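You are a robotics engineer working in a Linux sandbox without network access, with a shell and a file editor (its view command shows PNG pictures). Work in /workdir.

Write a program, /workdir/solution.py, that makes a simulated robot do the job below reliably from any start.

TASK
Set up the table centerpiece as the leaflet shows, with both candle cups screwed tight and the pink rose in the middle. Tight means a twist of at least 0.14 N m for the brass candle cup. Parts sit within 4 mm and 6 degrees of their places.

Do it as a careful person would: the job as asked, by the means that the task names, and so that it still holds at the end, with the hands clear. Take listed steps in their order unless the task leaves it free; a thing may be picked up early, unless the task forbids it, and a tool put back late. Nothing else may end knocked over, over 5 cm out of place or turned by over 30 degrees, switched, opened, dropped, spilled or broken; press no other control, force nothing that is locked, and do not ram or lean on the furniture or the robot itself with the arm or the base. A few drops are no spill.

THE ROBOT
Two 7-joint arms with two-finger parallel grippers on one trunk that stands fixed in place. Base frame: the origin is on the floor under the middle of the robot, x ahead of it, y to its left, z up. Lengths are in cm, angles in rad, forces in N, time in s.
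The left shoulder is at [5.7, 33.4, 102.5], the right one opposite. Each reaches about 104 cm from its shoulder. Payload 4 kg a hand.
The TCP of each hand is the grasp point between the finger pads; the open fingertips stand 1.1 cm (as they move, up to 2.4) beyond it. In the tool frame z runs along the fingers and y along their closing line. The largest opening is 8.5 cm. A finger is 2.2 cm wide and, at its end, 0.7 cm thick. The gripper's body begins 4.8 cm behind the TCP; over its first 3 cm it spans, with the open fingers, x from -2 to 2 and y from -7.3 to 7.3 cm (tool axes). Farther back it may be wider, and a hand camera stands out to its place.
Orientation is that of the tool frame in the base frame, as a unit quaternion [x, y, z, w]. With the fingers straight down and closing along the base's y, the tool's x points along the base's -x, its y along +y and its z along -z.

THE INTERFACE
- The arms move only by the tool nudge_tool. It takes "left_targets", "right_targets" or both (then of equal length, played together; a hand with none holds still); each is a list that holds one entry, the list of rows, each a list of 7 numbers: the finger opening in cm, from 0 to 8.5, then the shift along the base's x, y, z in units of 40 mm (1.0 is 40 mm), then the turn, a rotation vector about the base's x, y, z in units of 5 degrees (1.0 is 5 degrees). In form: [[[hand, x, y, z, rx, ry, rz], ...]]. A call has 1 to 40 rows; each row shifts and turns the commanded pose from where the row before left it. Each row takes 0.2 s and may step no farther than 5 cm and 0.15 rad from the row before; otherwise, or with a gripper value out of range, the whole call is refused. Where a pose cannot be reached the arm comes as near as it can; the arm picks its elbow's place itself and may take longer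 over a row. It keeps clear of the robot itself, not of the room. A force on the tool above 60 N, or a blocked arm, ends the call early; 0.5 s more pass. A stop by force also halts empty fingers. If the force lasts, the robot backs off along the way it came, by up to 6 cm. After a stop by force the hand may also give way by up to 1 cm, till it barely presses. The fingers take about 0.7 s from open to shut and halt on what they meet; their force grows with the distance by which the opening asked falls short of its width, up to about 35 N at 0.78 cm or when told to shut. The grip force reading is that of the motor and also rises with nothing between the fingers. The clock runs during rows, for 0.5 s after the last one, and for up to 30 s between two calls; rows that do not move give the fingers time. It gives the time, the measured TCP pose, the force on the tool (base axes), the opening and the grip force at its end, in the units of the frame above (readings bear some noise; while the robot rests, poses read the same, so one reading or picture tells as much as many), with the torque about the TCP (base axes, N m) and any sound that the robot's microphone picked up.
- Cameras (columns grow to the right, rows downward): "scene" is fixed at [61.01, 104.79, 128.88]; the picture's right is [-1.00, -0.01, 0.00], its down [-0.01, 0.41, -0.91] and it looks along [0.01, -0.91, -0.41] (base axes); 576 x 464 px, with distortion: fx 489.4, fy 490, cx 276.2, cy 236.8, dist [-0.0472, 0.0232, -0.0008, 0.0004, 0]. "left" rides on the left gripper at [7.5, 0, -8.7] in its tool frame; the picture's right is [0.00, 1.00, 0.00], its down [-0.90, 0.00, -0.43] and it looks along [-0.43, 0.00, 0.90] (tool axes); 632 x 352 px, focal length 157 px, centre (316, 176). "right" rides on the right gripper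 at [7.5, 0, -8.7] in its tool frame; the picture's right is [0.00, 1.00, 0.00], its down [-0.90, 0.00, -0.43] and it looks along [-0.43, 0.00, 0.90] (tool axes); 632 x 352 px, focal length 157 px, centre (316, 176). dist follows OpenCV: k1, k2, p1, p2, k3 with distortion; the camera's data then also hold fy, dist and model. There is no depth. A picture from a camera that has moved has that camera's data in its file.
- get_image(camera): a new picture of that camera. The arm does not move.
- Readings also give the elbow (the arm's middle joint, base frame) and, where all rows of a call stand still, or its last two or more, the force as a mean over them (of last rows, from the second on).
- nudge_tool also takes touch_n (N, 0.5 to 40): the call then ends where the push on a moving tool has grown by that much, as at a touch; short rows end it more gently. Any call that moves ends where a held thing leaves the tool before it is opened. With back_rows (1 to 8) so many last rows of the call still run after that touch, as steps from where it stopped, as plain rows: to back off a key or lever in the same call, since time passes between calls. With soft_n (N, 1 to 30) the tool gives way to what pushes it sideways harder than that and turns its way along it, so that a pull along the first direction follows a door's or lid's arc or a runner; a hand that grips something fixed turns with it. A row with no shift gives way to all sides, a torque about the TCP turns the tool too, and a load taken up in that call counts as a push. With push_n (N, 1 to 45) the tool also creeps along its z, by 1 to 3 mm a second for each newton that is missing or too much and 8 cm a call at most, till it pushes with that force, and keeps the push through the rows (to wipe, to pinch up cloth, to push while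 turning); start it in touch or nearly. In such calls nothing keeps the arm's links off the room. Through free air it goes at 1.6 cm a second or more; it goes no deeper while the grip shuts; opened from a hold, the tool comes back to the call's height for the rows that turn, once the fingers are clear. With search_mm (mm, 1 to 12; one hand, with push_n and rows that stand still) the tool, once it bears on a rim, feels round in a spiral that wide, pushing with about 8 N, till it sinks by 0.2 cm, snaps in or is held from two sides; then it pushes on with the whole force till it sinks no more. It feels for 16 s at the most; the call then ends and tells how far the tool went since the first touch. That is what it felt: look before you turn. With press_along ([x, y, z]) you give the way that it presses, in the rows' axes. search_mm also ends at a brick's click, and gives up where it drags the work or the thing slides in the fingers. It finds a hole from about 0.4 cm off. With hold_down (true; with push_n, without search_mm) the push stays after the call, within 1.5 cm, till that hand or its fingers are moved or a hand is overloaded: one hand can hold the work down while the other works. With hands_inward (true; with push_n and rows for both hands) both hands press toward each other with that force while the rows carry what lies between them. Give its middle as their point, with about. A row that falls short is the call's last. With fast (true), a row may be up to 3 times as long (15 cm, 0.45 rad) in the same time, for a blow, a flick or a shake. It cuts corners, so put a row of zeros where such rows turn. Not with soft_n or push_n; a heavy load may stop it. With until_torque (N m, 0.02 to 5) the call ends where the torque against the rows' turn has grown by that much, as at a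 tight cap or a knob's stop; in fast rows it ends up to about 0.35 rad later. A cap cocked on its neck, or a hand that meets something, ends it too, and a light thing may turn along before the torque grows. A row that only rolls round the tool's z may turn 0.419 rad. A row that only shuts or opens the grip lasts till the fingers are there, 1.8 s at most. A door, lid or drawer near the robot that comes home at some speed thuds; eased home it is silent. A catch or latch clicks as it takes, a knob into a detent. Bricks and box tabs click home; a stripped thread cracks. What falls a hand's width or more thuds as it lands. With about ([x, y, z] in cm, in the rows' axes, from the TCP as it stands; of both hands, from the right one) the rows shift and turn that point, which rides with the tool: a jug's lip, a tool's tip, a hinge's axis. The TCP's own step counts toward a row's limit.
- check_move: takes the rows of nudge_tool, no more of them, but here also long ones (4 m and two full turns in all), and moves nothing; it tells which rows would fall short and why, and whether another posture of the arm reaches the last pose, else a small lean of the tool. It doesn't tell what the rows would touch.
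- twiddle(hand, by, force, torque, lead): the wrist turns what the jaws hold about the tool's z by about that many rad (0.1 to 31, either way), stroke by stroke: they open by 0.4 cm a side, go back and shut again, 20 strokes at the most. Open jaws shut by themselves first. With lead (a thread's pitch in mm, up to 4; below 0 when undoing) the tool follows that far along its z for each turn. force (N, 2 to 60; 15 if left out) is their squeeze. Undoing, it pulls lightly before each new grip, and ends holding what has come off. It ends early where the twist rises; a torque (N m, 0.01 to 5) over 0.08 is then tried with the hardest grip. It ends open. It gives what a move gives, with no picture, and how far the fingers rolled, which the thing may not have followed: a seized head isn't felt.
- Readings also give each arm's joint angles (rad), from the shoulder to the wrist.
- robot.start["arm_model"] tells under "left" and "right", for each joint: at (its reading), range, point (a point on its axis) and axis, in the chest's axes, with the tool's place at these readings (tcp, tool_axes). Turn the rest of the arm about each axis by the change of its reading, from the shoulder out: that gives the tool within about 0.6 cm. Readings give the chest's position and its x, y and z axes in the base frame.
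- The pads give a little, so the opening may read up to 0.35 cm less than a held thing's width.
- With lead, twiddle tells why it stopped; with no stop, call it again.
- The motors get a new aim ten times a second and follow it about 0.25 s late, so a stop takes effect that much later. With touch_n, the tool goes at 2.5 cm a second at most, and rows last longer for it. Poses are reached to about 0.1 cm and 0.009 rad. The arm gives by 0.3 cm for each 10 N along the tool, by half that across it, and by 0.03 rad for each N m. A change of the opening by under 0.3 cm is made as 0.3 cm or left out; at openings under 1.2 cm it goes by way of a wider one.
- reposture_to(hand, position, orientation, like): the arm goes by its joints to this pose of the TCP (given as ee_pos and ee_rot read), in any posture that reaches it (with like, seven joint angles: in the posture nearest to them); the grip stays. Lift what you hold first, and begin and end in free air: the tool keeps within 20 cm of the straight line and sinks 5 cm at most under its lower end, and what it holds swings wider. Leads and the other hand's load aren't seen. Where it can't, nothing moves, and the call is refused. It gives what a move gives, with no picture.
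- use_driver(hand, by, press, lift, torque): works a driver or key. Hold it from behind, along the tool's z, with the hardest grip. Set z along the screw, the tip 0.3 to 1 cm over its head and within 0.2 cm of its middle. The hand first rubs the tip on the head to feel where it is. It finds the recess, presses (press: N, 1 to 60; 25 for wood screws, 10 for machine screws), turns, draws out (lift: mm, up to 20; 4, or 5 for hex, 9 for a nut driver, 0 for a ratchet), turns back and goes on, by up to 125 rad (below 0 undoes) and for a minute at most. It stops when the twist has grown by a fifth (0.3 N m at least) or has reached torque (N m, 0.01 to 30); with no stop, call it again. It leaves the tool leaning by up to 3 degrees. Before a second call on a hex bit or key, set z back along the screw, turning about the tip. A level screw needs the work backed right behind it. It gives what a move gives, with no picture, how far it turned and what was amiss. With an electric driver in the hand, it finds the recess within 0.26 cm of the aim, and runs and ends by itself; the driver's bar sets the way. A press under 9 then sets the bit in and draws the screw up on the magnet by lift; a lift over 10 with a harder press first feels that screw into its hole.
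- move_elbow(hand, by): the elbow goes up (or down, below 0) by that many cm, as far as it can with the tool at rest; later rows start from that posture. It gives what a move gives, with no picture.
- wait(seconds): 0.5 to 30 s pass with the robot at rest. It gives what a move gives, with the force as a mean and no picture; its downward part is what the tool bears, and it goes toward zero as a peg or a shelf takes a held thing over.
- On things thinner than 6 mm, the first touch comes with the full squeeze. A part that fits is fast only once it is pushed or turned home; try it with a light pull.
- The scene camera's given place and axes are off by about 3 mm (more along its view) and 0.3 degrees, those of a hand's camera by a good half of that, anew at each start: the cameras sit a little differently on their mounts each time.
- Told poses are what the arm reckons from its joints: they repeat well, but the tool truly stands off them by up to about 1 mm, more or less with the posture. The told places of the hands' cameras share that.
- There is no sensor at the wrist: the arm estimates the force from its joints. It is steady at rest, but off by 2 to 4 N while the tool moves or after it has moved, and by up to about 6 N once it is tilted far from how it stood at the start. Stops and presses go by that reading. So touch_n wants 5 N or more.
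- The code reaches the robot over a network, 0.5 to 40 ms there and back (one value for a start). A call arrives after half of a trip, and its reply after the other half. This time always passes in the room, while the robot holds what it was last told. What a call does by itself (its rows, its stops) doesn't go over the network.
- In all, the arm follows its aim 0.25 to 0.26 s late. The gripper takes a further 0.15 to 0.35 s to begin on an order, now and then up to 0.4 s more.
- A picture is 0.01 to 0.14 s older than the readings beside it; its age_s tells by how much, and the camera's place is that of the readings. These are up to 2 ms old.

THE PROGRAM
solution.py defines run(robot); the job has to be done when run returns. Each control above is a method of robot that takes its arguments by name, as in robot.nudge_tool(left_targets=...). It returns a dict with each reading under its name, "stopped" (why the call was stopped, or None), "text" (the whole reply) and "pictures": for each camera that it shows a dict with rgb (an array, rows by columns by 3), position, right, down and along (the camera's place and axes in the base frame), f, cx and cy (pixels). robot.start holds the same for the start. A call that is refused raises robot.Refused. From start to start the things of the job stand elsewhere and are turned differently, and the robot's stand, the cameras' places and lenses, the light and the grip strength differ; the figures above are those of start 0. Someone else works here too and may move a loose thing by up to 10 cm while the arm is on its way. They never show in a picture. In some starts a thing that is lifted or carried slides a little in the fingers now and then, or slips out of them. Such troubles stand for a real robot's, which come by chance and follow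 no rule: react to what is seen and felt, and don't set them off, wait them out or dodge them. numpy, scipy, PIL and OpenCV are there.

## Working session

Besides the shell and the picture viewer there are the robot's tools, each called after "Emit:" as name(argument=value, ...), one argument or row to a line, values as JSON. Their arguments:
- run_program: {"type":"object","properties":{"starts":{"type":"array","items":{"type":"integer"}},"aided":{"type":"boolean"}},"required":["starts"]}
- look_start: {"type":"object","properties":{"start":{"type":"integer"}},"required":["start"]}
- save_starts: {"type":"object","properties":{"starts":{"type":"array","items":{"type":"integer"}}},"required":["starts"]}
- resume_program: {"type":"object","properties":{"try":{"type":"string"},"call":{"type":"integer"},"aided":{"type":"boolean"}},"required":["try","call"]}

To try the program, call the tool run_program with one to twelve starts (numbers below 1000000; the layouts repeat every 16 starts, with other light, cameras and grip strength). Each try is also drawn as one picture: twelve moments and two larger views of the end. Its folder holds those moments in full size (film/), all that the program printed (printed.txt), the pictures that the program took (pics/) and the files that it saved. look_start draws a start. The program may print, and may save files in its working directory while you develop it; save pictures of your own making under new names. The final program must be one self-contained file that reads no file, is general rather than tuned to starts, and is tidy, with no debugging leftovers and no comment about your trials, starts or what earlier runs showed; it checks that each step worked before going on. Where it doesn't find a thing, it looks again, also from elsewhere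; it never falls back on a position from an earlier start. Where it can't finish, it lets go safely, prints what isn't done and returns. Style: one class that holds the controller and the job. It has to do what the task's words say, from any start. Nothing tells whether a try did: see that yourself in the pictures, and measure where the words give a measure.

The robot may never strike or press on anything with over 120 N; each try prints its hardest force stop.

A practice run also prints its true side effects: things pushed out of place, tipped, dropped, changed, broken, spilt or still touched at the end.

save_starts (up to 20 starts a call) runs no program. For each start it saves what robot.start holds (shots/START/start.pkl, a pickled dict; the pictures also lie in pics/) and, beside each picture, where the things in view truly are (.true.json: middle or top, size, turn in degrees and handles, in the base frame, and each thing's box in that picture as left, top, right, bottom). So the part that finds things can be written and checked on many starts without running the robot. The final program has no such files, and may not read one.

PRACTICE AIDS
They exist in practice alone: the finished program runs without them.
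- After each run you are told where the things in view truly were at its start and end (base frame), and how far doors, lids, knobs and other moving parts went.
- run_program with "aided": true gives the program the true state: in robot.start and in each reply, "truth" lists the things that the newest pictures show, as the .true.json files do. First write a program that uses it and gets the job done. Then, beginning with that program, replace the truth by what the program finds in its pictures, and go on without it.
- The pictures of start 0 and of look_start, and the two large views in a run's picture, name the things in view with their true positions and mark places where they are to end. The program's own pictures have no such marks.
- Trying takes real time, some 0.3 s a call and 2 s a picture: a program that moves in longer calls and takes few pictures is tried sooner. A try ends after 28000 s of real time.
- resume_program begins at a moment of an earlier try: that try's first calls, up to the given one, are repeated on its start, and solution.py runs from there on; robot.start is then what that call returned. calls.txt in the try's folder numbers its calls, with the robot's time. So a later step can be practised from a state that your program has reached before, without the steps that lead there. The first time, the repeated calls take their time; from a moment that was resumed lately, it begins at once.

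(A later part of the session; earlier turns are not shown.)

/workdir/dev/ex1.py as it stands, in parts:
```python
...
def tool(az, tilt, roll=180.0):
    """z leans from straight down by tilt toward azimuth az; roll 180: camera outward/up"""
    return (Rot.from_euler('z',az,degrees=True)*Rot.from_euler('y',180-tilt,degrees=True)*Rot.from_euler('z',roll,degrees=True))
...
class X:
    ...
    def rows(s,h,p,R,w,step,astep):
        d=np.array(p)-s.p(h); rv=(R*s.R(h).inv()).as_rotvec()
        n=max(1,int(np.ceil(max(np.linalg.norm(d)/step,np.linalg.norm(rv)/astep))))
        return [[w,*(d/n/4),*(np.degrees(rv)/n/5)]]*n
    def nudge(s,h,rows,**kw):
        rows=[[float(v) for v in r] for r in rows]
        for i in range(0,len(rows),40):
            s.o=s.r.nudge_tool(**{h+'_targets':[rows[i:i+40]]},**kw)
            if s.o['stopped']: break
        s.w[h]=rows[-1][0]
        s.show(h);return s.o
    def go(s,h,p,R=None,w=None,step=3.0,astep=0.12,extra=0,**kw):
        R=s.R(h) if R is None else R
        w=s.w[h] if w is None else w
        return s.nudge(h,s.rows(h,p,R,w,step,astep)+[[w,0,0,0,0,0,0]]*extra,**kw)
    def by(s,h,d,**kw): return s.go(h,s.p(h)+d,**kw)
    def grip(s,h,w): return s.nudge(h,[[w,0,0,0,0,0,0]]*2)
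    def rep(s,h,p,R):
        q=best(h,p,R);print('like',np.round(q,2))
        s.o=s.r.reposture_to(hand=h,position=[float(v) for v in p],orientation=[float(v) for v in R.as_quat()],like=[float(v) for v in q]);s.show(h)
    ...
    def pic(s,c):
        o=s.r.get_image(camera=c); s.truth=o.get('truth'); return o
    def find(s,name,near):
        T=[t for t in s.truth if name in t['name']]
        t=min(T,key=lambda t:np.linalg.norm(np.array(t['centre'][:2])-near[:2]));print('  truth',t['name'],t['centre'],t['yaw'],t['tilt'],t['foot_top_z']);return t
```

View /workdir/v/a.png

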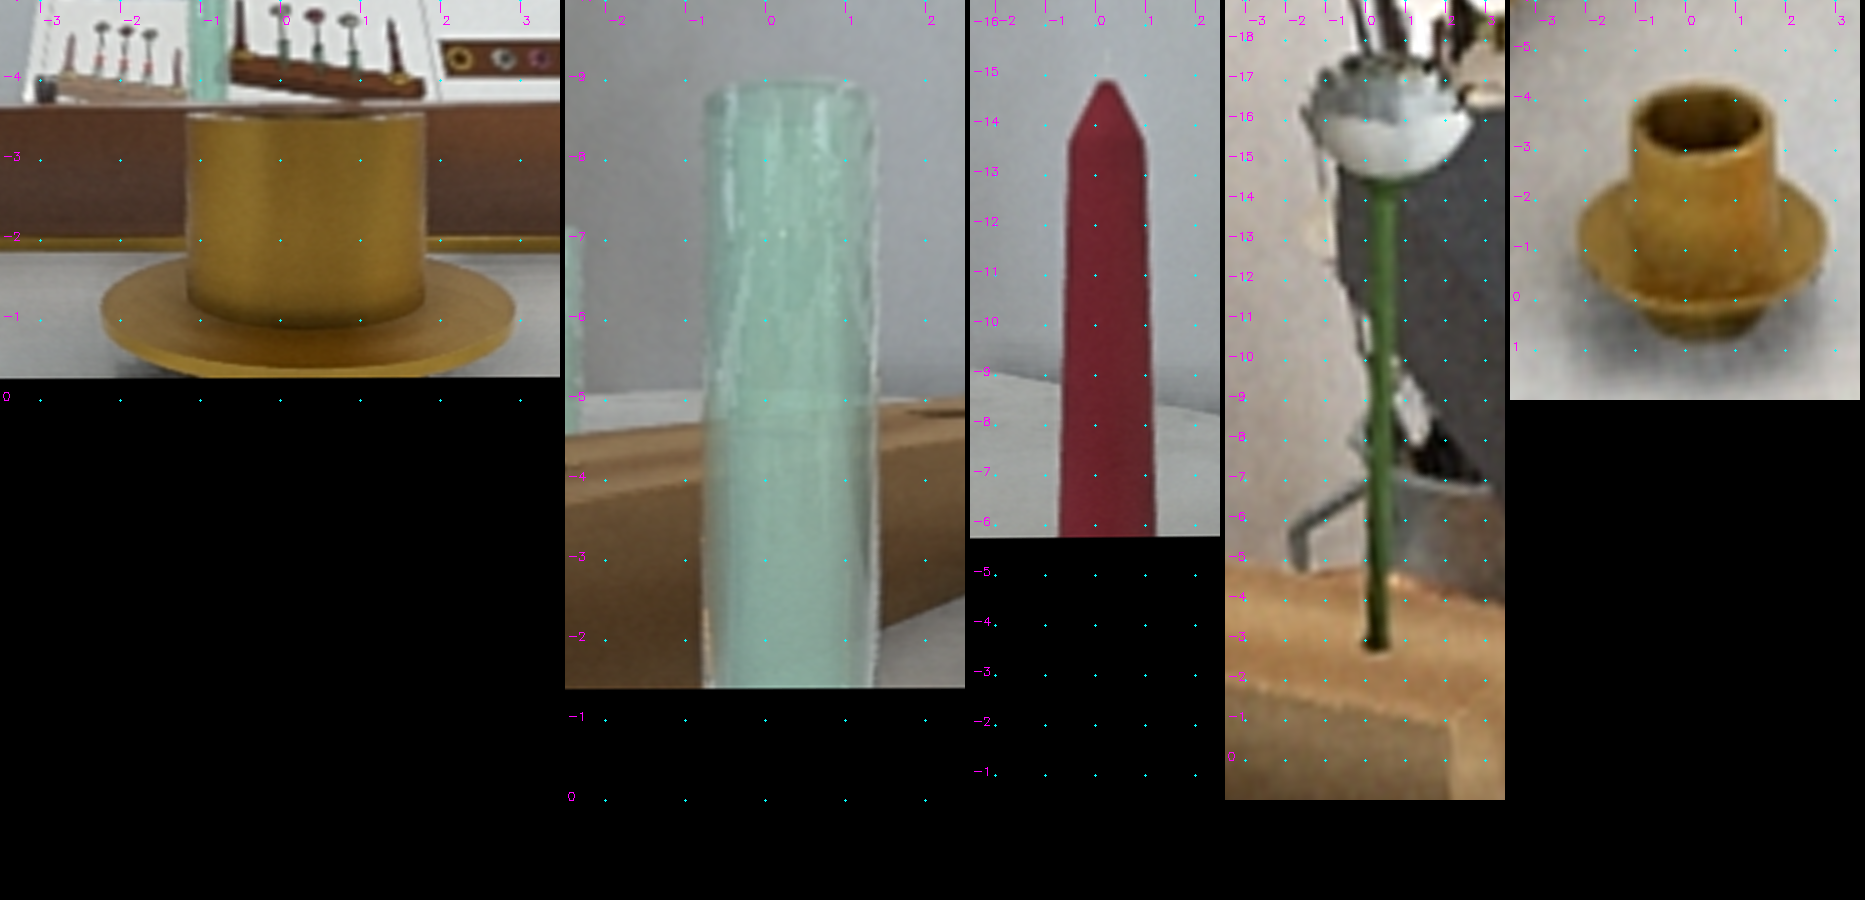

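```bash
cd /workdir; cat >> dev/ex1.py <<'E'
    def path(s,h,poses,w,**kw):
        p,R=s.p(h),s.R(h);rows=[]
        for p1,R1 in poses:
            rows.append([w,*((p1-p)/4),*(np.degrees((R1*R.inv()).as_rotvec())/5)]);p,R=p1,R1
        return s.nudge(h,rows,**kw)
    def tr(s,name,near):
        T=[t for t in s.o['truth'] if name in t['name']]
        t=min(T,key=lambda t:np.linalg.norm(np.array(t['centre'][:2])-near[:2]));return t['centre'],t['yaw'],t['tilt'],t['foot_top_z'][0]
def zt(R): return R.as_matrix()[:,2]
E
cat dev/ex1.py > solution.py; cat >> solution.py <<'E'
def run(robot):
    x=X(robot);L='left';tau=28
    h=1.6+0.9*np.cos(np.radians(tau))+1.1*np.sin(np.radians(tau))
    def at(c,z,az): R=tool(az,tau);return np.array([c[0],c[1],z+h])-1.35*zt(R),R
    x.rep(L,[62,33,106],tool(0,tau))
    c=[66.5,33.9]
    x.go(L,*at(c,80,0),w=6);x.pic(L);c=x.find('cup',c)['centre']
    x.go(L,*at(c,76,0));x.go(L,*at(c,74,0));x.grip(L,0);x.pic(L)
    x.by(L,[0,0,12])
    a=np.radians(44.2);st=np.array([69.8,19.5])+15.5*np.array([np.cos(a),np.sin(a)])
    x.go(L,*at(st,84,30));x.go(L,*at(st,79,30));x.go(L,*at(st,79,30));x.pic(L);x.find('cup',st)
    x.go(L,*at(st,77.6,30),step=0.15,touch_n=5);print(x.tr('cup',st))
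    x.o=robot.wait(seconds=0.5);x.show(L);print(x.tr('cup',st))
    z=78.1;x.go(L,*at(st,z,30))
    show=x.show;x.show=lambda h:None
    for k in range(19):
        P=[at(st,z-0.14*(30-a)/360,a) for a in np.linspace(30,-40,12)[1:]]
        x.path(L,P,0,until_torque=0.15);z-=0.14*70/360
        show(L);print('   ',k,x.tr('cup',st),x.tr('base',st)[:2])
        if x.o['stopped']: break
        x.grip(L,4.2)
        x.path(L,[at(st,z,a) for a in np.linspace(-40,30,10)[1:]],4.2)
        x.go(L,*at(st,z,30));x.grip(L,0)
    x.pic(L)
E
```

```text
(no output)
```

Emit:
run_program(
  starts=[0],
  aided=true,
)

```text
start 0: the program ran to its end; ended at 26 s after 17 calls; force stops 0; side effects: cp cup0 is still touched; picture: runs/008_start0/film.png
truly, at the start (base frame, cm): centerpiece base middle [69.8, 19.5, 76.2], turned -136.0 degrees; glass tube vase middle [78.2, 41.9, 78.4], turned -158.0 degrees; white silk rose middle [39.0, 12.1, 75.2], turned 118.0 degrees; glass tube vase middle [88.4, 17.8, 78.4], turned -162.0 degrees; pink silk rose middle [66.5, -6.1, 75.2], turned -159.0 degrees; glass tube vase middle [91.6, 48.4, 78.4], turned 101.0 degrees; white silk rose middle [48.7, 1.1, 83.4], turned -57.0 degrees; red taper candle middle [97.6, 31.8, 82.7], turned -135.0 degrees; red taper candle middle [58.4, -9.1, 82.7], turned -137.0 degrees; brass candle cup middle [66.5, 33.9, 75.8], turned 83.0 degrees; brass candle cup middle [57.6, 21.6, 75.8], turned -134.0 degrees; rose holder middle [51.2, -1.5, 75.8], turned -137.0 degrees
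truly, at the end (base frame, cm): centerpiece base middle [69.8, 19.6, 76.2], turned -136.0 degrees; glass tube vase middle [78.2, 41.9, 78.4], turned -158.0 degrees; white silk rose middle [39.0, 12.1, 75.2], turned 118.0 degrees; glass tube vase middle [88.4, 17.8, 78.4], turned -162.0 degrees; pink silk rose middle [66.5, -6.1, 75.2], turned -159.0 degrees; glass tube vase middle [91.6, 48.4, 78.4], turned 101.0 degrees; white silk rose middle [48.7, 1.1, 83.4], turned -57.0 degrees; red taper candle middle [97.6, 31.8, 82.7], turned -135.0 degrees; red taper candle middle [58.4, -9.1, 82.7], turned -137.0 degrees; brass candle cup middle [80.9, 30.3, 79.8], turned 58.0 degrees; brass candle cup middle [57.6, 21.6, 75.8], turned -134.0 degrees; vase holder middle [90.2, 39.2, 75.8], turned -135.0 degrees; centerpiece leaflet middle [94.9, 0.0, 87.3], turned -129.0 degrees; rose holder middle [51.2, -1.5, 75.8], turned -137.0 degrees
[-0.23, -0.08, -0.13] w 8.51 0.0 q [-0.38, 0.32, -0.51, 1.59, 0.26, 0.8, -0.21] 
l t 10.6 [65.84, 33.89, 84.08] z [ 0.471  0.003 -0.882] F [-2.1, 0.8, 1.5] T [-0.12, -0.21, -0.25] w 6.05 0.0 q [-0.14, 0.66, -0.18, 1.81, 0.5, 0.21, -0.44] 
  truth brass candle cup [66.5, 33.9, 75.8] 83.0 0 [74.0, 77.7]
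l t 11.6 [65.86, 33.88, 80.12] z [ 0.473  0.003 -0.881] F [-0.9, -0.2, 2.4] T [0.02, -0.03, -0.03] w 6.05 0.1 q [-0.08, 0.74, -0.09, 1.83, 0.52, 0.1, -0.47] 
l t 12.3 [65.83, 33.84, 78.06] z [ 0.468 -0.004 -0.884] F [0.1, -0.6, 2.0] T [0.14, 0.11, -0.05] w 6.05 0.0 q [-0.06, 0.78, -0.06, 1.83, 0.51, 0.05, -0.48] 
l t 13.8 [65.87, 33.94, 78.11] z [ 0.47  -0.002 -0.883] F [-0.3, -1.0, 2.9] T [0.22, -0.01, -0.07] w 2.93 34.6 q [-0.06, 0.78, -0.06, 1.83, 0.51, 0.05, -0.48] 
l t 15.1 [65.82, 33.87, 90.08] z [ 0.468 -0.001 -0.884] F [0.8, 0.3, -1.0] T [-0.01, 0.0, 0.01] w 2.93 34.7 q [-0.25, 0.58, -0.34, 1.74, 0.48, 0.39, -0.4] 
l t 17.2 [80.4, 29.95, 88.17] z [ 0.407  0.234 -0.883] F [0.6, -2.2, -0.2] T [0.1, 0.05, 0.03] w 2.93 35.3 q [0.17, 0.93, 0.01, 1.04, 0.41, 0.82, -0.92] 
l t 18.1 [80.36, 30.09, 83.06] z [ 0.409  0.234 -0.882] F [0.2, -1.1, 0.5] T [0.13, 0.09, -0.11] w 2.93 34.8 q [0.18, 0.99, 0.04, 1.09, 0.42, 0.72, -0.96] 
l t 18.8 [80.35, 29.98, 83.05] z [ 0.408  0.234 -0.883] F [0.5, -0.6, 0.0] T [0.04, 0.07, -0.12] w 2.93 34.8 q [0.18, 0.99, 0.04, 1.09, 0.42, 0.72, -0.96] 
  truth brass candle cup [80.9, 30.3, 80.8] 113.0 0 [78.9, 82.6]
l t 21.0 [80.39, 29.91, 82.08] z [ 0.408  0.234 -0.883] F [2.3, -1.6, 1.8] T [0.04, 0.29, -0.01] w 2.93 34.9 q [0.18, 1.0, 0.04, 1.09, 0.42, 0.7, -0.97] ["stopped in row 8 (left hand): the force on the tool changed by as much as was asked; the commanded pose now lies on the row's line, as far along as the tool got"]
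([81.0, 30.3, 79.8], 112.0, 0, 78.0)
l t 22.0 [80.39, 29.91, 82.08] z [ 0.408  0.234 -0.883] F [2.2, -1.6, 1.8] T [0.05, 0.3, 0.0] w 2.93 35.3 q [0.18, 1.0, 0.04, 1.09, 0.42, 0.7, -0.97] 
([81.0, 30.3, 79.8], 112.0, 0, 78.0)
l t 22.7 [80.39, 29.91, 82.08] z [ 0.408  0.234 -0.883] F [5.1, -2.5, -0.2] T [0.07, 0.28, 0.0] w 2.93 34.7 q [0.18, 1.0, 0.04, 1.1, 0.42, 0.7, -0.97] 
l t 25.8 [80.29, 30.64, 82.04] z [ 0.425 -0.194 -0.884] F [0.3, -1.0, -2.3] T [-0.1, 0.0, 0.07] w 2.93 34.8 q [-0.33, 1.06, -0.61, 1.15, 0.49, 0.62, 0.2] ['stopped in row 10 (left hand): the torque grew by the amount asked; the commanded pose is now the measured one']
    0 ([80.9, 30.3, 79.8], 58.0, 0, 78.0) ([69.8, 19.6, 76.2], -136.0)
```

```bash
cd /workdir/runs/008_start0; sed 's/ q \[[^]]*\]//; s/ z \[[^]]*\]//' printed.txt | cut -c1-250
```

```text
like [-0.41  0.31 -0.55  1.6   0.28  0.79 -0.23]
l t 8.5 [62.01, 32.99, 106.02] F [0.8, 0.7, 0.2] T [-0.23, -0.08, -0.13] w 8.51 0.0 
l t 10.6 [65.84, 33.89, 84.08] F [-2.1, 0.8, 1.5] T [-0.12, -0.21, -0.25] w 6.05 0.0 
  truth brass candle cup [66.5, 33.9, 75.8] 83.0 0 [74.0, 77.7]
l t 11.6 [65.86, 33.88, 80.12] F [-0.9, -0.2, 2.4] T [0.02, -0.03, -0.03] w 6.05 0.1 
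l t 12.3 [65.83, 33.84, 78.06] F [0.1, -0.6, 2.0] T [0.14, 0.11, -0.05] w 6.05 0.0 
l t 13.8 [65.87, 33.94, 78.11] F [-0.3, -1.0, 2.9] T [0.22, -0.01, -0.07] w 2.93 34.6 
l t 15.1 [65.82, 33.87, 90.08] F [0.8, 0.3, -1.0] T [-0.01, 0.0, 0.01] w 2.93 34.7 
l t 17.2 [80.4, 29.95, 88.17] F [0.6, -2.2, -0.2] T [0.1, 0.05, 0.03] w 2.93 35.3 
l t 18.1 [80.36, 30.09, 83.06] F [0.2, -1.1, 0.5] T [0.13, 0.09, -0.11] w 2.93 34.8 
l t 18.8 [80.35, 29.98, 83.05] F [0.5, -0.6, 0.0] T [0.04, 0.07, -0.12] w 2.93 34.8 
  truth brass candle cup [80.9, 30.3, 80.8] 113.0 0 [78.9, 82.6]
l t 21.0 [80.39, 29.91, 82.08] F [2.3, -1.6, 1.8] T [0.04, 0.29, -0.01] w 2.93 34.9 ["stopped in row 8 (left hand): the force on the tool changed by as much as was asked; the commanded pose now lies on the row's line, as far along as the tool got"]
([81.0, 30.3, 79.8], 112.0, 0, 78.0)
l t 22.0 [80.39, 29.91, 82.08] F [2.2, -1.6, 1.8] T [0.05, 0.3, 0.0] w 2.93 35.3 
([81.0, 30.3, 79.8], 112.0, 0, 78.0)
l t 22.7 [80.39, 29.91, 82.08] F [5.1, -2.5, -0.2] T [0.07, 0.28, 0.0] w 2.93 34.7 
l t 25.8 [80.29, 30.64, 82.04] F [0.3, -1.0, -2.3] T [-0.1, 0.0, 0.07] w 2.93 34.8 ['stopped in row 10 (left hand): the torque grew by the amount asked; the commanded pose is now the measured one']
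    0 ([80.9, 30.3, 79.8], 58.0, 0, 78.0) ([69.8, 19.6, 76.2], -136.0)
```

```bash
cd /workdir; cat dev/ex1.py > solution.py; cat >> solution.py <<'E'
def run(robot):
    x=X(robot);L='left';tau=28;x.w[L]=0
    h=1.6+0.9*np.cos(np.radians(tau))+1.1*np.sin(np.radians(tau))
    def at(c,z,az): R=tool(az,tau);return np.array([c[0],c[1],z+h])-1.35*zt(R),R
    st=np.array([80.95,30.3]);x.o=robot.wait(seconds=0.5)
    z=78.0
    x.show=lambda h:None
    def log(k):
        o=x.o;print(k,o['time'],'az %.1f'%np.degrees(np.arctan2(*zt(x.R(L))[1::-1])),o['left_ee_pos'][2],o['left_ft_force'],o['left_ft_torque'],o['left_width'],x.tr('cup',st),x.tr('base',st)[:2],o['stopped'] or '',o.get('sound',''))
    for k in range(20):
        if k<15:
            P=[at(st,z-0.125*(30-a)/360,a) for a in np.linspace(30,-40,12)[1:]]
            x.path(L,P,0);log(k)
        else:
            for a in np.linspace(30,-40,11)[1:]:
                x.path(L,[at(st,z-0.125*(30-a)/360,a)],0);log(k)
                if abs(x.tr('base',st)[1]+136)>2: return
        z-=0.125*70/360
        x.grip(L,4.2)
        x.path(L,[at(st,z,a) for a in np.linspace(-40,30,10)[1:]],4.2)
        x.go(L,*at(st,z,30));x.grip(L,0)
E
```

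```text
(no output)
```

Emit:
resume_program(
  try="008_start0",
  call=16,
  aided=true,
)

```text
start 0: the program crashed; ended at 27 s after 2 calls; force stops 0; side effects: cp cup0 is still touched; picture: runs/009_start0/film.png
truly, at the start (base frame, cm): centerpiece base middle [69.8, 19.5, 76.2], turned -136.0 degrees; glass tube vase middle [78.2, 41.9, 78.4], turned -158.0 degrees; white silk rose middle [39.0, 12.1, 75.2], turned 118.0 degrees; glass tube vase middle [88.4, 17.8, 78.4], turned -162.0 degrees; pink silk rose middle [66.5, -6.1, 75.2], turned -159.0 degrees; glass tube vase middle [91.6, 48.4, 78.4], turned 101.0 degrees; white silk rose middle [48.7, 1.1, 83.4], turned -57.0 degrees; red taper candle middle [97.6, 31.8, 82.7], turned -135.0 degrees; red taper candle middle [58.4, -9.1, 82.7], turned -137.0 degrees; brass candle cup middle [66.5, 33.9, 75.8], turned 83.0 degrees; brass candle cup middle [57.6, 21.6, 75.8], turned -134.0 degrees; rose holder middle [51.2, -1.5, 75.8], turned -137.0 degrees
truly, at the end (base frame, cm): centerpiece base middle [69.8, 19.6, 76.2], turned -136.0 degrees; glass tube vase middle [78.2, 41.9, 78.4], turned -158.0 degrees; white silk rose middle [39.0, 12.1, 75.2], turned 118.0 degrees; glass tube vase middle [88.4, 17.8, 78.4], turned -162.0 degrees; pink silk rose middle [66.5, -6.1, 75.2], turned -159.0 degrees; glass tube vase middle [91.6, 48.4, 78.4], turned 101.0 degrees; white silk rose middle [48.7, 1.1, 83.4], turned -57.0 degrees; red taper candle middle [97.6, 31.8, 82.7], turned -135.0 degrees; red taper candle middle [58.4, -9.1, 82.7], turned -137.0 degrees; brass candle cup middle [80.9, 30.3, 79.8], turned 58.0 degrees; brass candle cup middle [57.6, 21.6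, 75.8], turned -134.0 degrees; vase holder middle [90.2, 39.2, 75.8], turned -135.0 degrees; centerpiece leaflet middle [94.9, 0.0, 87.3], turned -129.0 degrees; rose holder middle [51.2, -1.5, 75.8], turned -137.0 degrees
Traceback (most recent call last):
  File "solution.py", line 87, in run
    x.path(L,P,0);log(k)
    ~~~~~~^^^^^^^
  File "solution.py", line 70, in path
    return s.nudge(h,rows,**kw)
           ~~~~~~~^^^^^^^^^^^^^
  File "solution.py", line 44, in nudge
    s.o=s.r.nudge_tool(**{h+'_targets':[rows[i:i+40]]},**kw)
        ~~~~~~~~~~~~~~^^^^^^^^^^^^^^^^^^^^^^^^^^^^^^^^^^^^^^
Refused: row 1 steps farther than a row can; nothing moved
```

```bash
cd /workdir/runs/009_start0; cat printed.txt | cut -c1-200
```

```text
Traceback (most recent call last):
  File "solution.py", line 87, in run
    x.path(L,P,0);log(k)
    ~~~~~~^^^^^^^
  File "solution.py", line 70, in path
    return s.nudge(h,rows,**kw)
           ~~~~~~~^^^^^^^^^^^^^
  File "solution.py", line 44, in nudge
    s.o=s.r.nudge_tool(**{h+'_targets':[rows[i:i+40]]},**kw)
        ~~~~~~~~~~~~~~^^^^^^^^^^^^^^^^^^^^^^^^^^^^^^^^^^^^^^
Refused: row 1 steps farther than a row can; nothing moved
```

Emit:
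resume_program(
  try="008_start0",
  call=15,
  aided=true,
)

```text
start 0: the program ran to its end; ended at 224 s after 146 calls; force stops 0; side effects: cp cup0 is still touched; picture: runs/010_start0/film.png
truly, at the start (base frame, cm): centerpiece base middle [69.8, 19.5, 76.2], turned -136.0 degrees; glass tube vase middle [78.2, 41.9, 78.4], turned -158.0 degrees; white silk rose middle [39.0, 12.1, 75.2], turned 118.0 degrees; glass tube vase middle [88.4, 17.8, 78.4], turned -162.0 degrees; pink silk rose middle [66.5, -6.1, 75.2], turned -159.0 degrees; glass tube vase middle [91.6, 48.4, 78.4], turned 101.0 degrees; white silk rose middle [48.7, 1.1, 83.4], turned -57.0 degrees; red taper candle middle [97.6, 31.8, 82.7], turned -135.0 degrees; red taper candle middle [58.4, -9.1, 82.7], turned -137.0 degrees; brass candle cup middle [66.5, 33.9, 75.8], turned 83.0 degrees; brass candle cup middle [57.6, 21.6, 75.8], turned -134.0 degrees; rose holder middle [51.2, -1.5, 75.8], turned -137.0 degrees
truly, at the end (base frame, cm): centerpiece base middle [69.8, 19.5, 76.2], turned -136.0 degrees; glass tube vase middle [78.2, 41.9, 78.4], turned -158.0 degrees; white silk rose middle [39.0, 12.1, 75.2], turned 118.0 degrees; glass tube vase middle [88.4, 17.8, 78.4], turned -162.0 degrees; pink silk rose middle [66.5, -6.1, 75.2], turned -159.0 degrees; glass tube vase middle [91.6, 48.4, 78.4], turned 101.0 degrees; white silk rose middle [48.7, 1.1, 83.4], turned -57.0 degrees; red taper candle middle [97.6, 31.8, 82.7], turned -135.0 degrees; red taper candle middle [58.4, -9.1, 82.7], turned -137.0 degrees; brass candle cup middle [81.0, 30.3, 79.5], turned 116.0 degrees; brass candle cup middle [57.6, 21.6, 75.8], turned -134.0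 degrees; vase holder middle [90.2, 39.2, 75.8], turned -135.0 degrees; centerpiece leaflet middle [94.9, 0.0, 87.3], turned -129.0 degrees; rose holder middle [51.2, -1.5, 75.8], turned -137.0 degrees
, 0.8, 1.6] [0.02, -0.16, -0.08] 2.93 ([81.0, 30.3, 79.5], 113.0, 0, 77.6) ([69.8, 19.6, 76.2], -136.0)  
18 198.4 az 9.0 81.69 [2.3, -0.9, 2.9] [0.28, 0.02, -0.08] 2.88 ([81.0, 30.3, 79.5], 113.0, 0, 77.6) ([69.8, 19.6, 76.2], -136.0)  
18 199.1 az 2.7 81.69 [0.6, -1.6, 5.8] [0.23, 0.21, 0.49] 2.93 ([81.0, 30.3, 79.5], 113.0, 0, 77.6) ([69.8, 19.6, 76.2], -136.0)  
18 199.8 az -5.9 81.7 [-0.2, -2.2, 5.3] [0.07, 0.09, 0.22] 2.97 ([81.0, 30.3, 79.5], 113.0, 0, 77.6) ([69.8, 19.6, 76.2], -136.0)  
18 200.5 az -11.8 81.68 [2.2, -0.3, 6.4] [0.0, 0.23, -0.01] 2.97 ([81.0, 30.3, 79.5], 113.0, 0, 77.6) ([69.8, 19.6, 76.2], -136.0)  
18 201.3 az -18.8 81.67 [-0.6, 0.3, 6.4] [0.05, 0.12, -0.11] 2.88 ([81.0, 30.3, 79.5], 113.0, 0, 77.6) ([69.8, 19.6, 76.2], -136.0)  
18 202.0 az -25.9 81.68 [-4.0, 0.3, 6.8] [-0.12, 0.18, 0.23] 2.88 ([81.0, 30.3, 79.5], 113.0, 0, 77.6) ([69.8, 19.6, 76.2], -136.0)  
18 202.7 az -33.3 81.68 [-4.5, 2.1, 7.0] [-0.29, 0.13, 0.05] 2.97 ([81.0, 30.3, 79.5], 113.0, 0, 77.6) ([69.8, 19.6, 76.2], -136.0)  
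18 203.4 az -39.9 81.65 [1.1, -0.2, 7.1] [-0.18, 0.06, 0.05] 2.97 ([81.0, 30.3, 79.5], 113.0, 0, 77.6) ([69.8, 19.6, 76.2], -136.0)  
19 210.8 az 23.4 81.7 [-1.9, -0.3, 4.9] [0.08, -0.01, 0.14] 2.97 ([81.0, 30.3, 79.5], 113.0, 0, 77.6) ([69.8, 19.6, 76.2], -136.0)  
19 211.5 az 15.4 81.69 [-3.9, -1.4, 7.9] [-0.08, 0.05, -0.09] 2.93 ([81.0, 30.3, 79.5], 113.0, 0, 77.6) ([69.8, 19.6, 76.2], -136.0)  
19 212.2 az 9.0 81.68 [-0.4, -1.4, 7.1] [0.0, 0.1, -0.14] 2.88 ([81.0, 30.3, 79.5], 113.0, 0, 77.6) ([69.8, 19.6, 76.2], -136.0)  
19 212.9 az 2.9 81.7 [2.3, -0.8, 5.9] [-0.14, -0.25, 0.2] 2.93 ([81.0, 30.3, 79.5], 113.0, 0, 77.6) ([69.8, 19.6, 76.2], -136.0)  
19 213.6 az -5.5 81.67 [3.5, -2.2, 6.2] [0.05, -0.16, 0.16] 2.97 ([81.0, 30.3, 79.5], 113.0, 0, 77.6) ([69.8, 19.6, 76.2], -136.0)  
19 214.4 az -12.2 81.68 [2.6, -1.3, 6.5] [0.1, -0.03, -0.1] 2.97 ([81.0, 30.3, 79.5], 113.0, 0, 77.6) ([69.8, 19.6, 76.2], -136.0)  
19 215.1 az -18.8 81.65 [1.6, -2.6, 8.9] [0.13, 0.07, 0.08] 2.88 ([81.0, 30.3, 79.5], 113.0, 0, 77.6) ([69.8, 19.6, 76.2], -136.0)  
19 215.8 az -25.1 81.67 [0.5, -2.8, 9.7] [0.02, 0.0, 0.41] 2.88 ([81.0, 30.3, 79.5], 113.0, 0, 77.6) ([69.8, 19.6, 76.2], -136.0)  
19 216.5 az -33.3 81.67 [0.7, -3.4, 9.7] [0.32, -0.03, 0.48] 2.97 ([81.0, 30.3, 79.5], 113.0, 0, 77.6) ([69.8, 19.6, 76.2], -136.0)  
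19 217.2 az -40.3 81.64 [-1.5, -2.0, 11.3] [0.23, 0.22, 0.21] 2.97 ([81.0, 30.3, 79.5], 113.0, 0, 77.6) ([69.8, 19.6, 76.2], -136.0)
```

```bash
cd /workdir/runs/010_start0; cat printed.txt | cut -c1-200
```

```text
0 26.4 az -40.0 82.01 [1.7, -3.0, -2.9] [0.18, 0.2, -0.15] 2.93 ([80.9, 30.3, 79.8], 42.0, 0, 78.0) ([69.8, 19.5, 76.2], -136.0)  
1 35.7 az -39.9 82.06 [-2.4, -1.4, 1.2] [0.31, 0.11, -0.01] 2.88 ([80.9, 30.3, 79.8], -27.0, 0, 77.9) ([69.8, 19.5, 76.2], -136.0)  
2 44.9 az -40.1 81.96 [0.6, -0.5, 1.5] [0.43, -0.05, 0.07] 2.97 ([80.9, 30.3, 79.8], -96.0, 0, 77.9) ([69.8, 19.6, 76.2], -136.0)  
3 53.3 az -39.7 81.99 [-0.5, -1.6, 2.3] [0.15, -0.24, 0.06] 2.93 ([80.9, 30.3, 79.7], -166.0, 0, 77.9) ([69.8, 19.6, 76.2], -136.0)  
4 61.9 az -39.8 82.08 [2.4, -0.4, 3.4] [-0.04, 0.28, -0.15] 2.88 ([80.9, 30.3, 79.7], 124.0, 0, 77.9) ([69.8, 19.6, 76.2], -136.0)  
5 70.5 az -40.7 81.94 [-3.1, -0.3, 0.3] [0.43, -0.12, -0.11] 2.97 ([80.9, 30.3, 79.7], 54.0, 0, 77.8) ([69.8, 19.6, 76.2], -136.0)  
6 79.0 az -40.0 81.87 [-3.6, 1.0, 1.1] [0.08, -0.07, -0.01] 2.93 ([80.9, 30.3, 79.7], -17.0, 0, 77.8) ([69.8, 19.6, 76.2], -136.0)  
7 87.6 az -39.6 81.9 [-2.3, 0.1, 1.0] [0.1, 0.06, -0.09] 2.88 ([80.9, 30.3, 79.6], -87.0, 0, 77.8) ([69.8, 19.6, 76.2], -136.0)  
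8 96.2 az -39.8 81.95 [2.1, 1.1, 1.3] [0.25, 0.15, -0.37] 2.97 ([80.9, 30.3, 79.6], -157.0, 0, 77.8) ([69.8, 19.6, 76.2], -136.0)  
9 104.9 az -40.1 81.83 [-1.7, -1.2, -1.2] [0.33, 0.01, -0.13] 2.93 ([80.9, 30.3, 79.6], 133.0, 0, 77.7) ([69.8, 19.6, 76.2], -136.0)  
10 113.8 az -40.1 81.84 [-2.1, 0.5, -0.1] [0.15, 0.0, -0.15] 2.88 ([80.9, 30.3, 79.6], 64.0, 0, 77.7) ([69.8, 19.6, 76.2], -136.0)  
11 122.5 az -39.7 81.83 [0.8, 1.4, 0.6] [-0.09, -0.16, -0.11] 2.97 ([80.9, 30.3, 79.5], -6.0, 0, 77.7) ([69.8, 19.6, 76.2], -136.0)  
12 131.0 az -40.1 81.84 [2.3, -0.4, 3.1] [0.1, 0.26, -0.14] 2.93 ([80.9, 30.3, 79.5], -76.0, 0, 77.7) ([69.8, 19.6, 76.2], -136.0)  
13 139.9 az -39.7 81.76 [-0.7, 0.3, 2.3] [0.22, 0.25, -0.15] 2.88 ([80.9, 30.3, 79.5], -146.0, 0, 77.6) ([69.8, 19.6, 76.2], -136.0)  
14 150.2 az -39.8 81.69 [-0.4, -0.2, -0.9] [0.29, -0.04, -0.21] 2.97 ([80.9, 30.3, 79.5], 145.0, 0, 77.6) ([69.8, 19.6, 76.2], -136.0)  
15 157.6 az 23.0 81.75 [2.5, 2.3, -0.3] [-0.21, 0.18, -0.21] 2.93 ([80.9, 30.3, 79.5], 137.0, 0, 77.6) ([69.8, 19.6, 76.2], -136.0)  
15 158.5 az 16.4 81.73 [-0.8, 1.5, -0.2] [0.06, -0.23, -0.14] 2.93 ([80.9, 30.3, 79.5], 131.0, 0, 77.6) ([69.8, 19.6, 76.2], -136.0)  
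15 159.2 az 9.3 81.74 [3.0, 1.8, 0.2] [0.15, -0.07, 0.03] 2.93 ([80.9, 30.3, 79.5], 124.0, 0, 77.6) ([69.8, 19.6, 76.2], -136.0)  
15 159.9 az 1.9 81.73 [3.9, 3.7, 1.9] [0.13, 0.2, 0.12] 2.93 ([80.9, 30.3, 79.5], 117.0, 0, 77.6) ([69.8, 19.6, 76.2], -136.0)  
15 160.6 az -4.5 81.71 [1.2, 4.0, 1.2] [-0.14, 0.04, 0.21] 2.97 ([80.9, 30.3, 79.5], 113.0, 0, 77.6) ([69.8, 19.6, 76.2], -136.0)  
15 161.4 az -12.4 81.71 [1.1, 2.1, 1.2] [0.28, 0.11, 0.05] 2.97 ([80.9, 30.3, 79.5], 113.0, 0, 77.6) ([69.8, 19.6, 76.2], -136.0)  
15 162.1 az -19.1 81.72 [-0.1, 1.7, 0.1] [0.29, -0.08, -0.01] 2.88 ([80.9, 30.3, 79.5], 113.0, 0, 77.6) ([69.8, 19.6, 76.2], -136.0)  
15 162.8 az -25.9 81.74 [-0.7, 3.1, 0.4] [-0.01, -0.05, 0.39] 2.88 ([81.0, 30.3, 79.5], 113.0, 0, 77.6) ([69.8, 19.5, 76.2], -136.0)  
15 163.6 az -32.9 81.72 [1.5, 2.8, 2.8] [0.0, 0.0, 0.18] 2.97 ([81.0, 30.2, 79.5], 113.0, 0, 77.6) ([69.8, 19.5, 76.2], -136.0)  
15 164.3 az -40.7 81.72 [3.1, 2.6, 2.1] [-0.01, 0.01, 0.01] 2.97 ([81.0, 30.2, 79.5], 113.0, 0, 77.6) ([69.8, 19.5, 76.2], -136.0)  
16 170.7 az 23.6 81.76 [4.4, -2.5, 0.0] [-0.13, -0.04, 0.07] 2.97 ([81.0, 30.2, 79.5], 112.0, 0, 77.6) ([69.8, 19.5, 76.2], -136.0)  
16 171.4 az 15.6 81.78 [5.1, -0.5, -0.5] [-0.15, -0.22, -0.14] 2.93 ([80.9, 30.3, 79.5], 113.0, 0, 77.6) ([69.8, 19.6, 76.2], -136.0)  
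16 172.1 az 9.5 81.74 [4.4, -0.8, 0.9] [-0.1, 0.0, -0.17] 2.88 ([80.9, 30.3, 79.5], 113.0, 0, 77.6) ([69.8, 19.6, 76.2], -136.0)  
16 172.9 az 1.5 81.78 [-0.1, -2.0, 4.2] [0.09, -0.02, 0.28] 2.93 ([80.9, 30.3, 79.5], 113.0, 0, 77.6) ([69.8, 19.6, 76.2], -136.0)  
16 173.6 az -4.7 81.77 [3.0, -3.4, 3.6] [0.07, 0.08, 0.15] 2.97 ([80.9, 30.3, 79.5], 113.0, 0, 77.6) ([69.8, 19.6, 76.2], -136.0)  
16 174.3 az -12.1 81.73 [1.6, -1.8, 6.6] [0.15, 0.16, 0.04] 2.97 ([80.9, 30.3, 79.5], 113.0, 0, 77.6) ([69.8, 19.6, 76.2], -136.0)  
16 175.0 az -18.8 81.75 [-0.5, -2.6, 6.3] [0.37, 0.13, -0.02] 2.88 ([80.9, 30.3, 79.5], 113.0, 0, 77.6) ([69.8, 19.6, 76.2], -136.0)  
16 175.8 az -25.8 81.71 [-3.3, -1.8, 5.8] [0.21, 0.22, 0.28] 2.88 ([80.9, 30.3, 79.5], 113.0, 0, 77.6) ([69.8, 19.6, 76.2], -136.0)  
16 176.5 az -33.3 81.71 [-2.7, -2.0, 8.0] [0.07, 0.01, 0.23] 2.97 ([80.9, 30.3, 79.5], 113.0, 0, 77.6) ([69.8, 19.6, 76.2], -136.0)  
16 177.2 az -39.5 81.67 [0.6, -3.1, 3.8] [0.08, -0.11, 0.16] 2.97 ([80.9, 30.3, 79.5], 113.0, 0, 77.6) ([69.8, 19.6, 76.2], -136.0)  
17 184.2 az 23.3 81.7 [-2.3, -0.7, 5.3] [0.17, -0.03, 0.23] 2.97 ([81.0, 30.3, 79.5], 113.0, 0, 77.6) ([69.8, 19.6, 76.2], -136.0)  
17 184.9 az 15.7 81.7 [-6.5, -1.2, 7.4] [0.21, 0.01, 0.01] 2.93 ([81.0, 30.3, 79.5], 113.0, 0, 77.6) ([69.8, 19.6, 76.2], -136.0)  
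17 185.6 az 9.2 81.68 [-4.7, -0.5, 6.1] [0.13, 0.09, -0.11] 2.88 ([81.0, 30.3, 79.5], 113.0, 0, 77.6) ([69.8, 19.6, 76.2], -136.0)  
17 186.3 az 2.4 81.69 [-0.4, -1.3, 6.3] [0.13, 0.19, 0.44] 2.93 ([81.0, 30.3, 79.5], 113.0, 0, 77.6) ([69.8, 19.6, 76.2], -136.0)  
17 187.0 az -5.8 81.69 [1.3, -0.7, 5.8] [-0.04, -0.06, 0.1] 2.97 ([81.0, 30.3, 79.5], 113.0, 0, 77.6) ([69.8, 19.6, 76.2], -136.0)  
17 187.7 az -12.0 81.66 [4.1, 1.1, 6.4] [-0.17, 0.32, -0.21] 2.97 ([81.0, 30.3, 79.5], 113.0, 0, 77.6) ([69.8, 19.6, 76.2], -136.0)  
17 188.4 az -19.0 81.66 [-0.5, 0.2, 5.9] [-0.02, 0.0, -0.05] 2.88 ([81.0, 30.3, 79.5], 113.0, 0, 77.6) ([69.8, 19.6, 76.2], -136.0)  
17 189.2 az -25.0 81.68 [1.5, -2.3, 4.7] [0.14, 0.23, 0.47] 2.88 ([81.0, 30.3, 79.5], 113.0, 0, 77.6) ([69.8, 19.6, 76.2], -136.0)  
17 189.9 az -33.6 81.65 [-2.8, -1.2, 7.0] [0.15, 0.16, 0.19] 2.97 ([81.0, 30.3, 79.5], 113.0, 0, 77.6) ([69.8, 19.6, 76.2], -136.0)  
17 190.6 az -40.1 81.67 [0.3, 0.0, 2.5] [-0.18, 0.05, 0.03] 2.97 ([81.0, 30.3, 79.5], 113.0, 0, 77.6) ([69.8, 19.6, 76.2], -136.0)  
18 197.0 az 23.3 81.72 [0.0, 0.5, 3.6] [-0.12, 0.15, 0.01] 2.97 ([81.0, 30.3, 79.5], 113.0, 0, 77.6) ([69.8, 19.6, 76.2], -136.0)  
18 197.7 az 15.8 81.69 [3.5, 0.8, 1.6] [0.02, -0.16, -0.08] 2.93 ([81.0, 30.3, 79.5], 113.0, 0, 77.6) ([69.8, 19.6, 76.2], -136.0)  
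18 198.4 az 9.0 81.69 [2.3, -0.9, 2.9] [0.28, 0.02, -0.08] 2.88 ([81.0, 30.3, 79.5], 113.0, 0, 77.6) ([69.8, 19.6, 76.2], -136.0)  
18 199.1 az 2.7 81.69 [0.6, -1.6, 5.8] [0.23, 0.21, 0.49] 2.93 ([81.0, 30.3, 79.5], 113.0, 0, 77.6) ([69.8, 19.6, 76.2], -136.0)  
18 199.8 az -5.9 81.7 [-0.2, -2.2, 5.3] [0.07, 0.09, 0.22] 2.97 ([81.0, 30.3, 79.5], 113.0, 0, 77.6) ([69.8, 19.6, 76.2], -136.0)  
18 200.5 az -11.8 81.68 [2.2, -0.3, 6.4] [0.0, 0.23, -0.01] 2.97 ([81.0, 30.3, 79.5], 113.0, 0, 77.6) ([69.8, 19.6, 76.2], -136.0)  
18 201.3 az -18.8 81.67 [-0.6, 0.3, 6.4] [0.05, 0.12, -0.11] 2.88 ([81.0, 30.3, 79.5], 113.0, 0, 77.6) ([69.8, 19.6, 76.2], -136.0)  
18 202.0 az -25.9 81.68 [-4.0, 0.3, 6.8] [-0.12, 0.18, 0.23] 2.88 ([81.0, 30.3, 79.5], 113.0, 0, 77.6) ([69.8, 19.6, 76.2], -136.0)  
18 202.7 az -33.3 81.68 [-4.5, 2.1, 7.0] [-0.29, 0.13, 0.05] 2.97 ([81.0, 30.3, 79.5], 113.0, 0, 77.6) ([69.8, 19.6, 76.2], -136.0)  
18 203.4 az -39.9 81.65 [1.1, -0.2, 7.1] [-0.18, 0.06, 0.05] 2.97 ([81.0, 30.3, 79.5], 113.0, 0, 77.6) ([69.8, 19.6, 76.2], -136.0)  
19 210.8 az 23.4 81.7 [-1.9, -0.3, 4.9] [0.08, -0.01, 0.14] 2.97 ([81.0, 30.3, 79.5], 113.0, 0, 77.6) ([69.8, 19.6, 76.2], -136.0)  
19 211.5 az 15.4 81.69 [-3.9, -1.4, 7.9] [-0.08, 0.05, -0.09] 2.93 ([81.0, 30.3, 79.5], 113.0, 0, 77.6) ([69.8, 19.6, 76.2], -136.0)  
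19 212.2 az 9.0 81.68 [-0.4, -1.4, 7.1] [0.0, 0.1, -0.14] 2.88 ([81.0, 30.3, 79.5], 113.0, 0, 77.6) ([69.8, 19.6, 76.2], -136.0)  
19 212.9 az 2.9 81.7 [2.3, -0.8, 5.9] [-0.14, -0.25, 0.2] 2.93 ([81.0, 30.3, 79.5], 113.0, 0, 77.6) ([69.8, 19.6, 76.2], -136.0)  
19 213.6 az -5.5 81.67 [3.5, -2.2, 6.2] [0.05, -0.16, 0.16] 2.97 ([81.0, 30.3, 79.5], 113.0, 0, 77.6) ([69.8, 19.6, 76.2], -136.0)  
19 214.4 az -12.2 81.68 [2.6, -1.3, 6.5] [0.1, -0.03, -0.1] 2.97 ([81.0, 30.3, 79.5], 113.0, 0, 77.6) ([69.8, 19.6, 76.2], -136.0)  
19 215.1 az -18.8 81.65 [1.6, -2.6, 8.9] [0.13, 0.07, 0.08] 2.88 ([81.0, 30.3, 79.5], 113.0, 0, 77.6) ([69.8, 19.6, 76.2], -136.0)  
19 215.8 az -25.1 81.67 [0.5, -2.8, 9.7] [0.02, 0.0, 0.41] 2.88 ([81.0, 30.3, 79.5], 113.0, 0, 77.6) ([69.8, 19.6, 76.2], -136.0)  
19 216.5 az -33.3 81.67 [0.7, -3.4, 9.7] [0.32, -0.03, 0.48] 2.97 ([81.0, 30.3, 79.5], 113.0, 0, 77.6) ([69.8, 19.6, 76.2], -136.0)  
19 217.2 az -40.3 81.64 [-1.5, -2.0, 11.3] [0.23, 0.22, 0.21] 2.97 ([81.0, 30.3, 79.5], 113.0, 0, 77.6) ([69.8, 19.6, 76.2], -136.0)  
```

```bash
cd /workdir; cat dev/ex1.py > solution.py; cat >> solution.py <<'E'
def run(robot):
    x=X(robot);L='left';x.w[L]=0;x.o=robot.wait(seconds=0.5)
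    st=x.p(L)[:2];z=x.p(L)[2]
    x.show=lambda h:None
    def az(): return (x.R(L)*tool(0,0).inv()).as_rotvec(degrees=True)[2]
    def log(k):
        o=x.o;print(k,'az %.1f'%az(),o['left_ee_pos'][2],o['left_ft_force'][2],'Tz',o['left_ft_torque'][2],o['left_width'],x.tr('cup',st)[1::2],o['stopped'] or '')
    def turn(d,w,dz=0,**kw):
        n=int(np.ceil(abs(d)/20));x.nudge(L,[[w,0,0,dz/4/n,0,0,d/5/n]]*n+[[w,0,0,0,0,0,0]]*kw.pop('rest',0),**kw)
    x.grip(L,4.2);turn(90,4.2);x.grip(L,0);log('s')
    for k in range(7):
        turn(-180 if k<6 else -150,0,-0.07);log(k)
        x.grip(L,4.2);turn(180,4.2);x.grip(L,0)
    hit=0
    for k in range(60):
        turn(-5 if k<8 else -1.5,0,rest=3);log('f')
        if x.o['left_ft_torque'][2]>0.3: break
    x.o=robot.wait(seconds=3);log('w')
    x.grip(L,4.2);log('open');x.o=robot.wait(seconds=20);log('w')
    x.grip(L,0);log('shut')
    for k in range(12):
        turn(1.0,0,rest=3);log('b')
E
```

```text
(no output)
```

Emit:
resume_program(
  try="004_start0",
  call=27,
  aided=true,
)

```text
start 0: the program ran to its end; ended at 146 s after 52 calls; force stops 0; side effects: cp cup1 is still touched; picture: runs/011_start0/film.png
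truly, at the start (base frame, cm): centerpiece base middle [69.8, 19.5, 76.2], turned -136.0 degrees; glass tube vase middle [78.2, 41.9, 78.4], turned -158.0 degrees; white silk rose middle [39.0, 12.1, 75.2], turned 118.0 degrees; glass tube vase middle [88.4, 17.8, 78.4], turned -162.0 degrees; pink silk rose middle [66.5, -6.1, 75.2], turned -159.0 degrees; glass tube vase middle [91.6, 48.4, 78.4], turned 101.0 degrees; white silk rose middle [48.7, 1.1, 83.4], turned -57.0 degrees; red taper candle middle [97.6, 31.8, 82.7], turned -135.0 degrees; red taper candle middle [58.4, -9.1, 82.7], turned -137.0 degrees; brass candle cup middle [66.5, 33.9, 75.8], turned 83.0 degrees; brass candle cup middle [57.6, 21.6, 75.8], turned -134.0 degrees; rose holder middle [51.2, -1.5, 75.8], turned -137.0 degrees
truly, at the end (base frame, cm): centerpiece base middle [69.8, 19.5, 76.2], turned -136.0 degrees; glass tube vase middle [78.2, 41.9, 78.4], turned -158.0 degrees; white silk rose middle [39.0, 12.1, 75.2], turned 118.0 degrees; glass tube vase middle [88.4, 17.8, 78.4], turned -162.0 degrees; pink silk rose middle [66.5, -6.1, 75.2], turned -159.0 degrees; glass tube vase middle [91.6, 48.4, 78.4], turned 101.0 degrees; white silk rose middle [48.7, 1.1, 83.4], turned -57.0 degrees; red taper candle middle [97.6, 31.8, 82.7], turned -135.0 degrees; red taper candle middle [58.4, -9.1, 82.7], turned -137.0 degrees; brass candle cup middle [66.5, 33.9, 75.8], turned 83.0 degrees; brass candle cup middle [58.7, 8.7, 79.5], turned -172.0 degrees; rose holder middle [51.2, -1.5, 75.8], turned -137.0 degrees; centerpiece leaflet middle [94.9, 0.0, 87.3], turned -129.0 degrees; vase holder middle [90.2, 39.2, 75.8], turned -135.0 degrees
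s az 90.2 82.74 2.0 Tz 0.11 2.97 (-180.0, 78.0) 
0 az -90.4 82.61 0.8 Tz 0.11 2.97 (0.0, 77.9) 
1 az -90.2 82.52 1.2 Tz 0.0 2.97 (179.0, 77.9) 
2 az -90.2 82.47 1.4 Tz 0.05 2.97 (-1.0, 77.8) 
3 az -90.3 82.35 1.4 Tz -0.03 2.97 (179.0, 77.7) 
4 az -90.5 82.27 1.4 Tz -0.06 2.97 (-2.0, 77.7) 
5 az -90.0 82.14 1.3 Tz 0.26 2.97 (-180.0, 77.6) 
6 az -59.8 82.19 1.1 Tz 0.25 2.97 (-180.0, 77.6) 
f az 115.4 82.16 0.0 Tz 0.13 2.97 (-180.0, 77.6) 
f az 110.4 82.16 -0.4 Tz -0.05 2.93 (-180.0, 77.6) 
f az 105.6 82.16 2.2 Tz 0.25 2.84 (-180.0, 77.6) 
f az 100.9 82.16 1.4 Tz 0.46 2.88 (-180.0, 77.6) 
w az 100.9 82.15 1.4 Tz 0.4 2.88 (-180.0, 77.6) 
open az 99.8 82.18 -0.2 Tz 0.01 4.25 (-180.0, 77.6) 
w az 99.8 82.18 0.0 Tz 0.02 4.25 (-180.0, 77.6) 
shut az 99.9 82.18 0.1 Tz 0.02 2.93 (-180.0, 77.6) 
b az 101.0 82.18 -1.0 Tz -0.04 2.88 (-180.0, 77.6) 
b az 102.0 82.19 -1.7 Tz -0.08 2.88 (-180.0, 77.6) 
b az 102.8 82.19 -1.4 Tz -0.17 2.88 (-180.0, 77.6) 
b az 103.6 82.19 0.9 Tz -0.26 2.88 (-180.0, 77.6) 
b az 104.6 82.19 1.4 Tz -0.27 2.88 (-179.0, 77.6) 
b az 105.8 82.19 1.7 Tz -0.28 2.88 (-178.0, 77.6) 
b az 106.7 82.19 3.0 Tz -0.31 2.88 (-177.0, 77.6) 
b az 107.8 82.19 2.9 Tz -0.31 2.88 (-176.0, 77.6) 
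b az 108.4 82.19 3.3 Tz -0.27 2.88 (-176.0, 77.6) 
b az 109.5 82.19 3.3 Tz -0.36 2.88 (-175.0, 77.6) 
b az 110.6 82.19 4.6 Tz -0.29 2.88 (-174.0, 77.6) 
b az 111.8 82.19 4.9 Tz -0.27 2.88 (-172.0, 77.6)
```

```bash
cd /workdir/runs/011_start0; cat printed.txt | cut -c1-200
```

```text
s az 90.2 82.74 2.0 Tz 0.11 2.97 (-180.0, 78.0) 
0 az -90.4 82.61 0.8 Tz 0.11 2.97 (0.0, 77.9) 
1 az -90.2 82.52 1.2 Tz 0.0 2.97 (179.0, 77.9) 
2 az -90.2 82.47 1.4 Tz 0.05 2.97 (-1.0, 77.8) 
3 az -90.3 82.35 1.4 Tz -0.03 2.97 (179.0, 77.7) 
4 az -90.5 82.27 1.4 Tz -0.06 2.97 (-2.0, 77.7) 
5 az -90.0 82.14 1.3 Tz 0.26 2.97 (-180.0, 77.6) 
6 az -59.8 82.19 1.1 Tz 0.25 2.97 (-180.0, 77.6) 
f az 115.4 82.16 0.0 Tz 0.13 2.97 (-180.0, 77.6) 
f az 110.4 82.16 -0.4 Tz -0.05 2.93 (-180.0, 77.6) 
f az 105.6 82.16 2.2 Tz 0.25 2.84 (-180.0, 77.6) 
f az 100.9 82.16 1.4 Tz 0.46 2.88 (-180.0, 77.6) 
w az 100.9 82.15 1.4 Tz 0.4 2.88 (-180.0, 77.6) 
open az 99.8 82.18 -0.2 Tz 0.01 4.25 (-180.0, 77.6) 
w az 99.8 82.18 0.0 Tz 0.02 4.25 (-180.0, 77.6) 
shut az 99.9 82.18 0.1 Tz 0.02 2.93 (-180.0, 77.6) 
b az 101.0 82.18 -1.0 Tz -0.04 2.88 (-180.0, 77.6) 
b az 102.0 82.19 -1.7 Tz -0.08 2.88 (-180.0, 77.6) 
b az 102.8 82.19 -1.4 Tz -0.17 2.88 (-180.0, 77.6) 
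b az 103.6 82.19 0.9 Tz -0.26 2.88 (-180.0, 77.6) 
b az 104.6 82.19 1.4 Tz -0.27 2.88 (-179.0, 77.6) 
b az 105.8 82.19 1.7 Tz -0.28 2.88 (-178.0, 77.6) 
b az 106.7 82.19 3.0 Tz -0.31 2.88 (-177.0, 77.6) 
b az 107.8 82.19 2.9 Tz -0.31 2.88 (-176.0, 77.6) 
b az 108.4 82.19 3.3 Tz -0.27 2.88 (-176.0, 77.6) 
b az 109.5 82.19 3.3 Tz -0.36 2.88 (-175.0, 77.6) 
b az 110.6 82.19 4.6 Tz -0.29 2.88 (-174.0, 77.6) 
b az 111.8 82.19 4.9 Tz -0.27 2.88 (-172.0, 77.6) 
```

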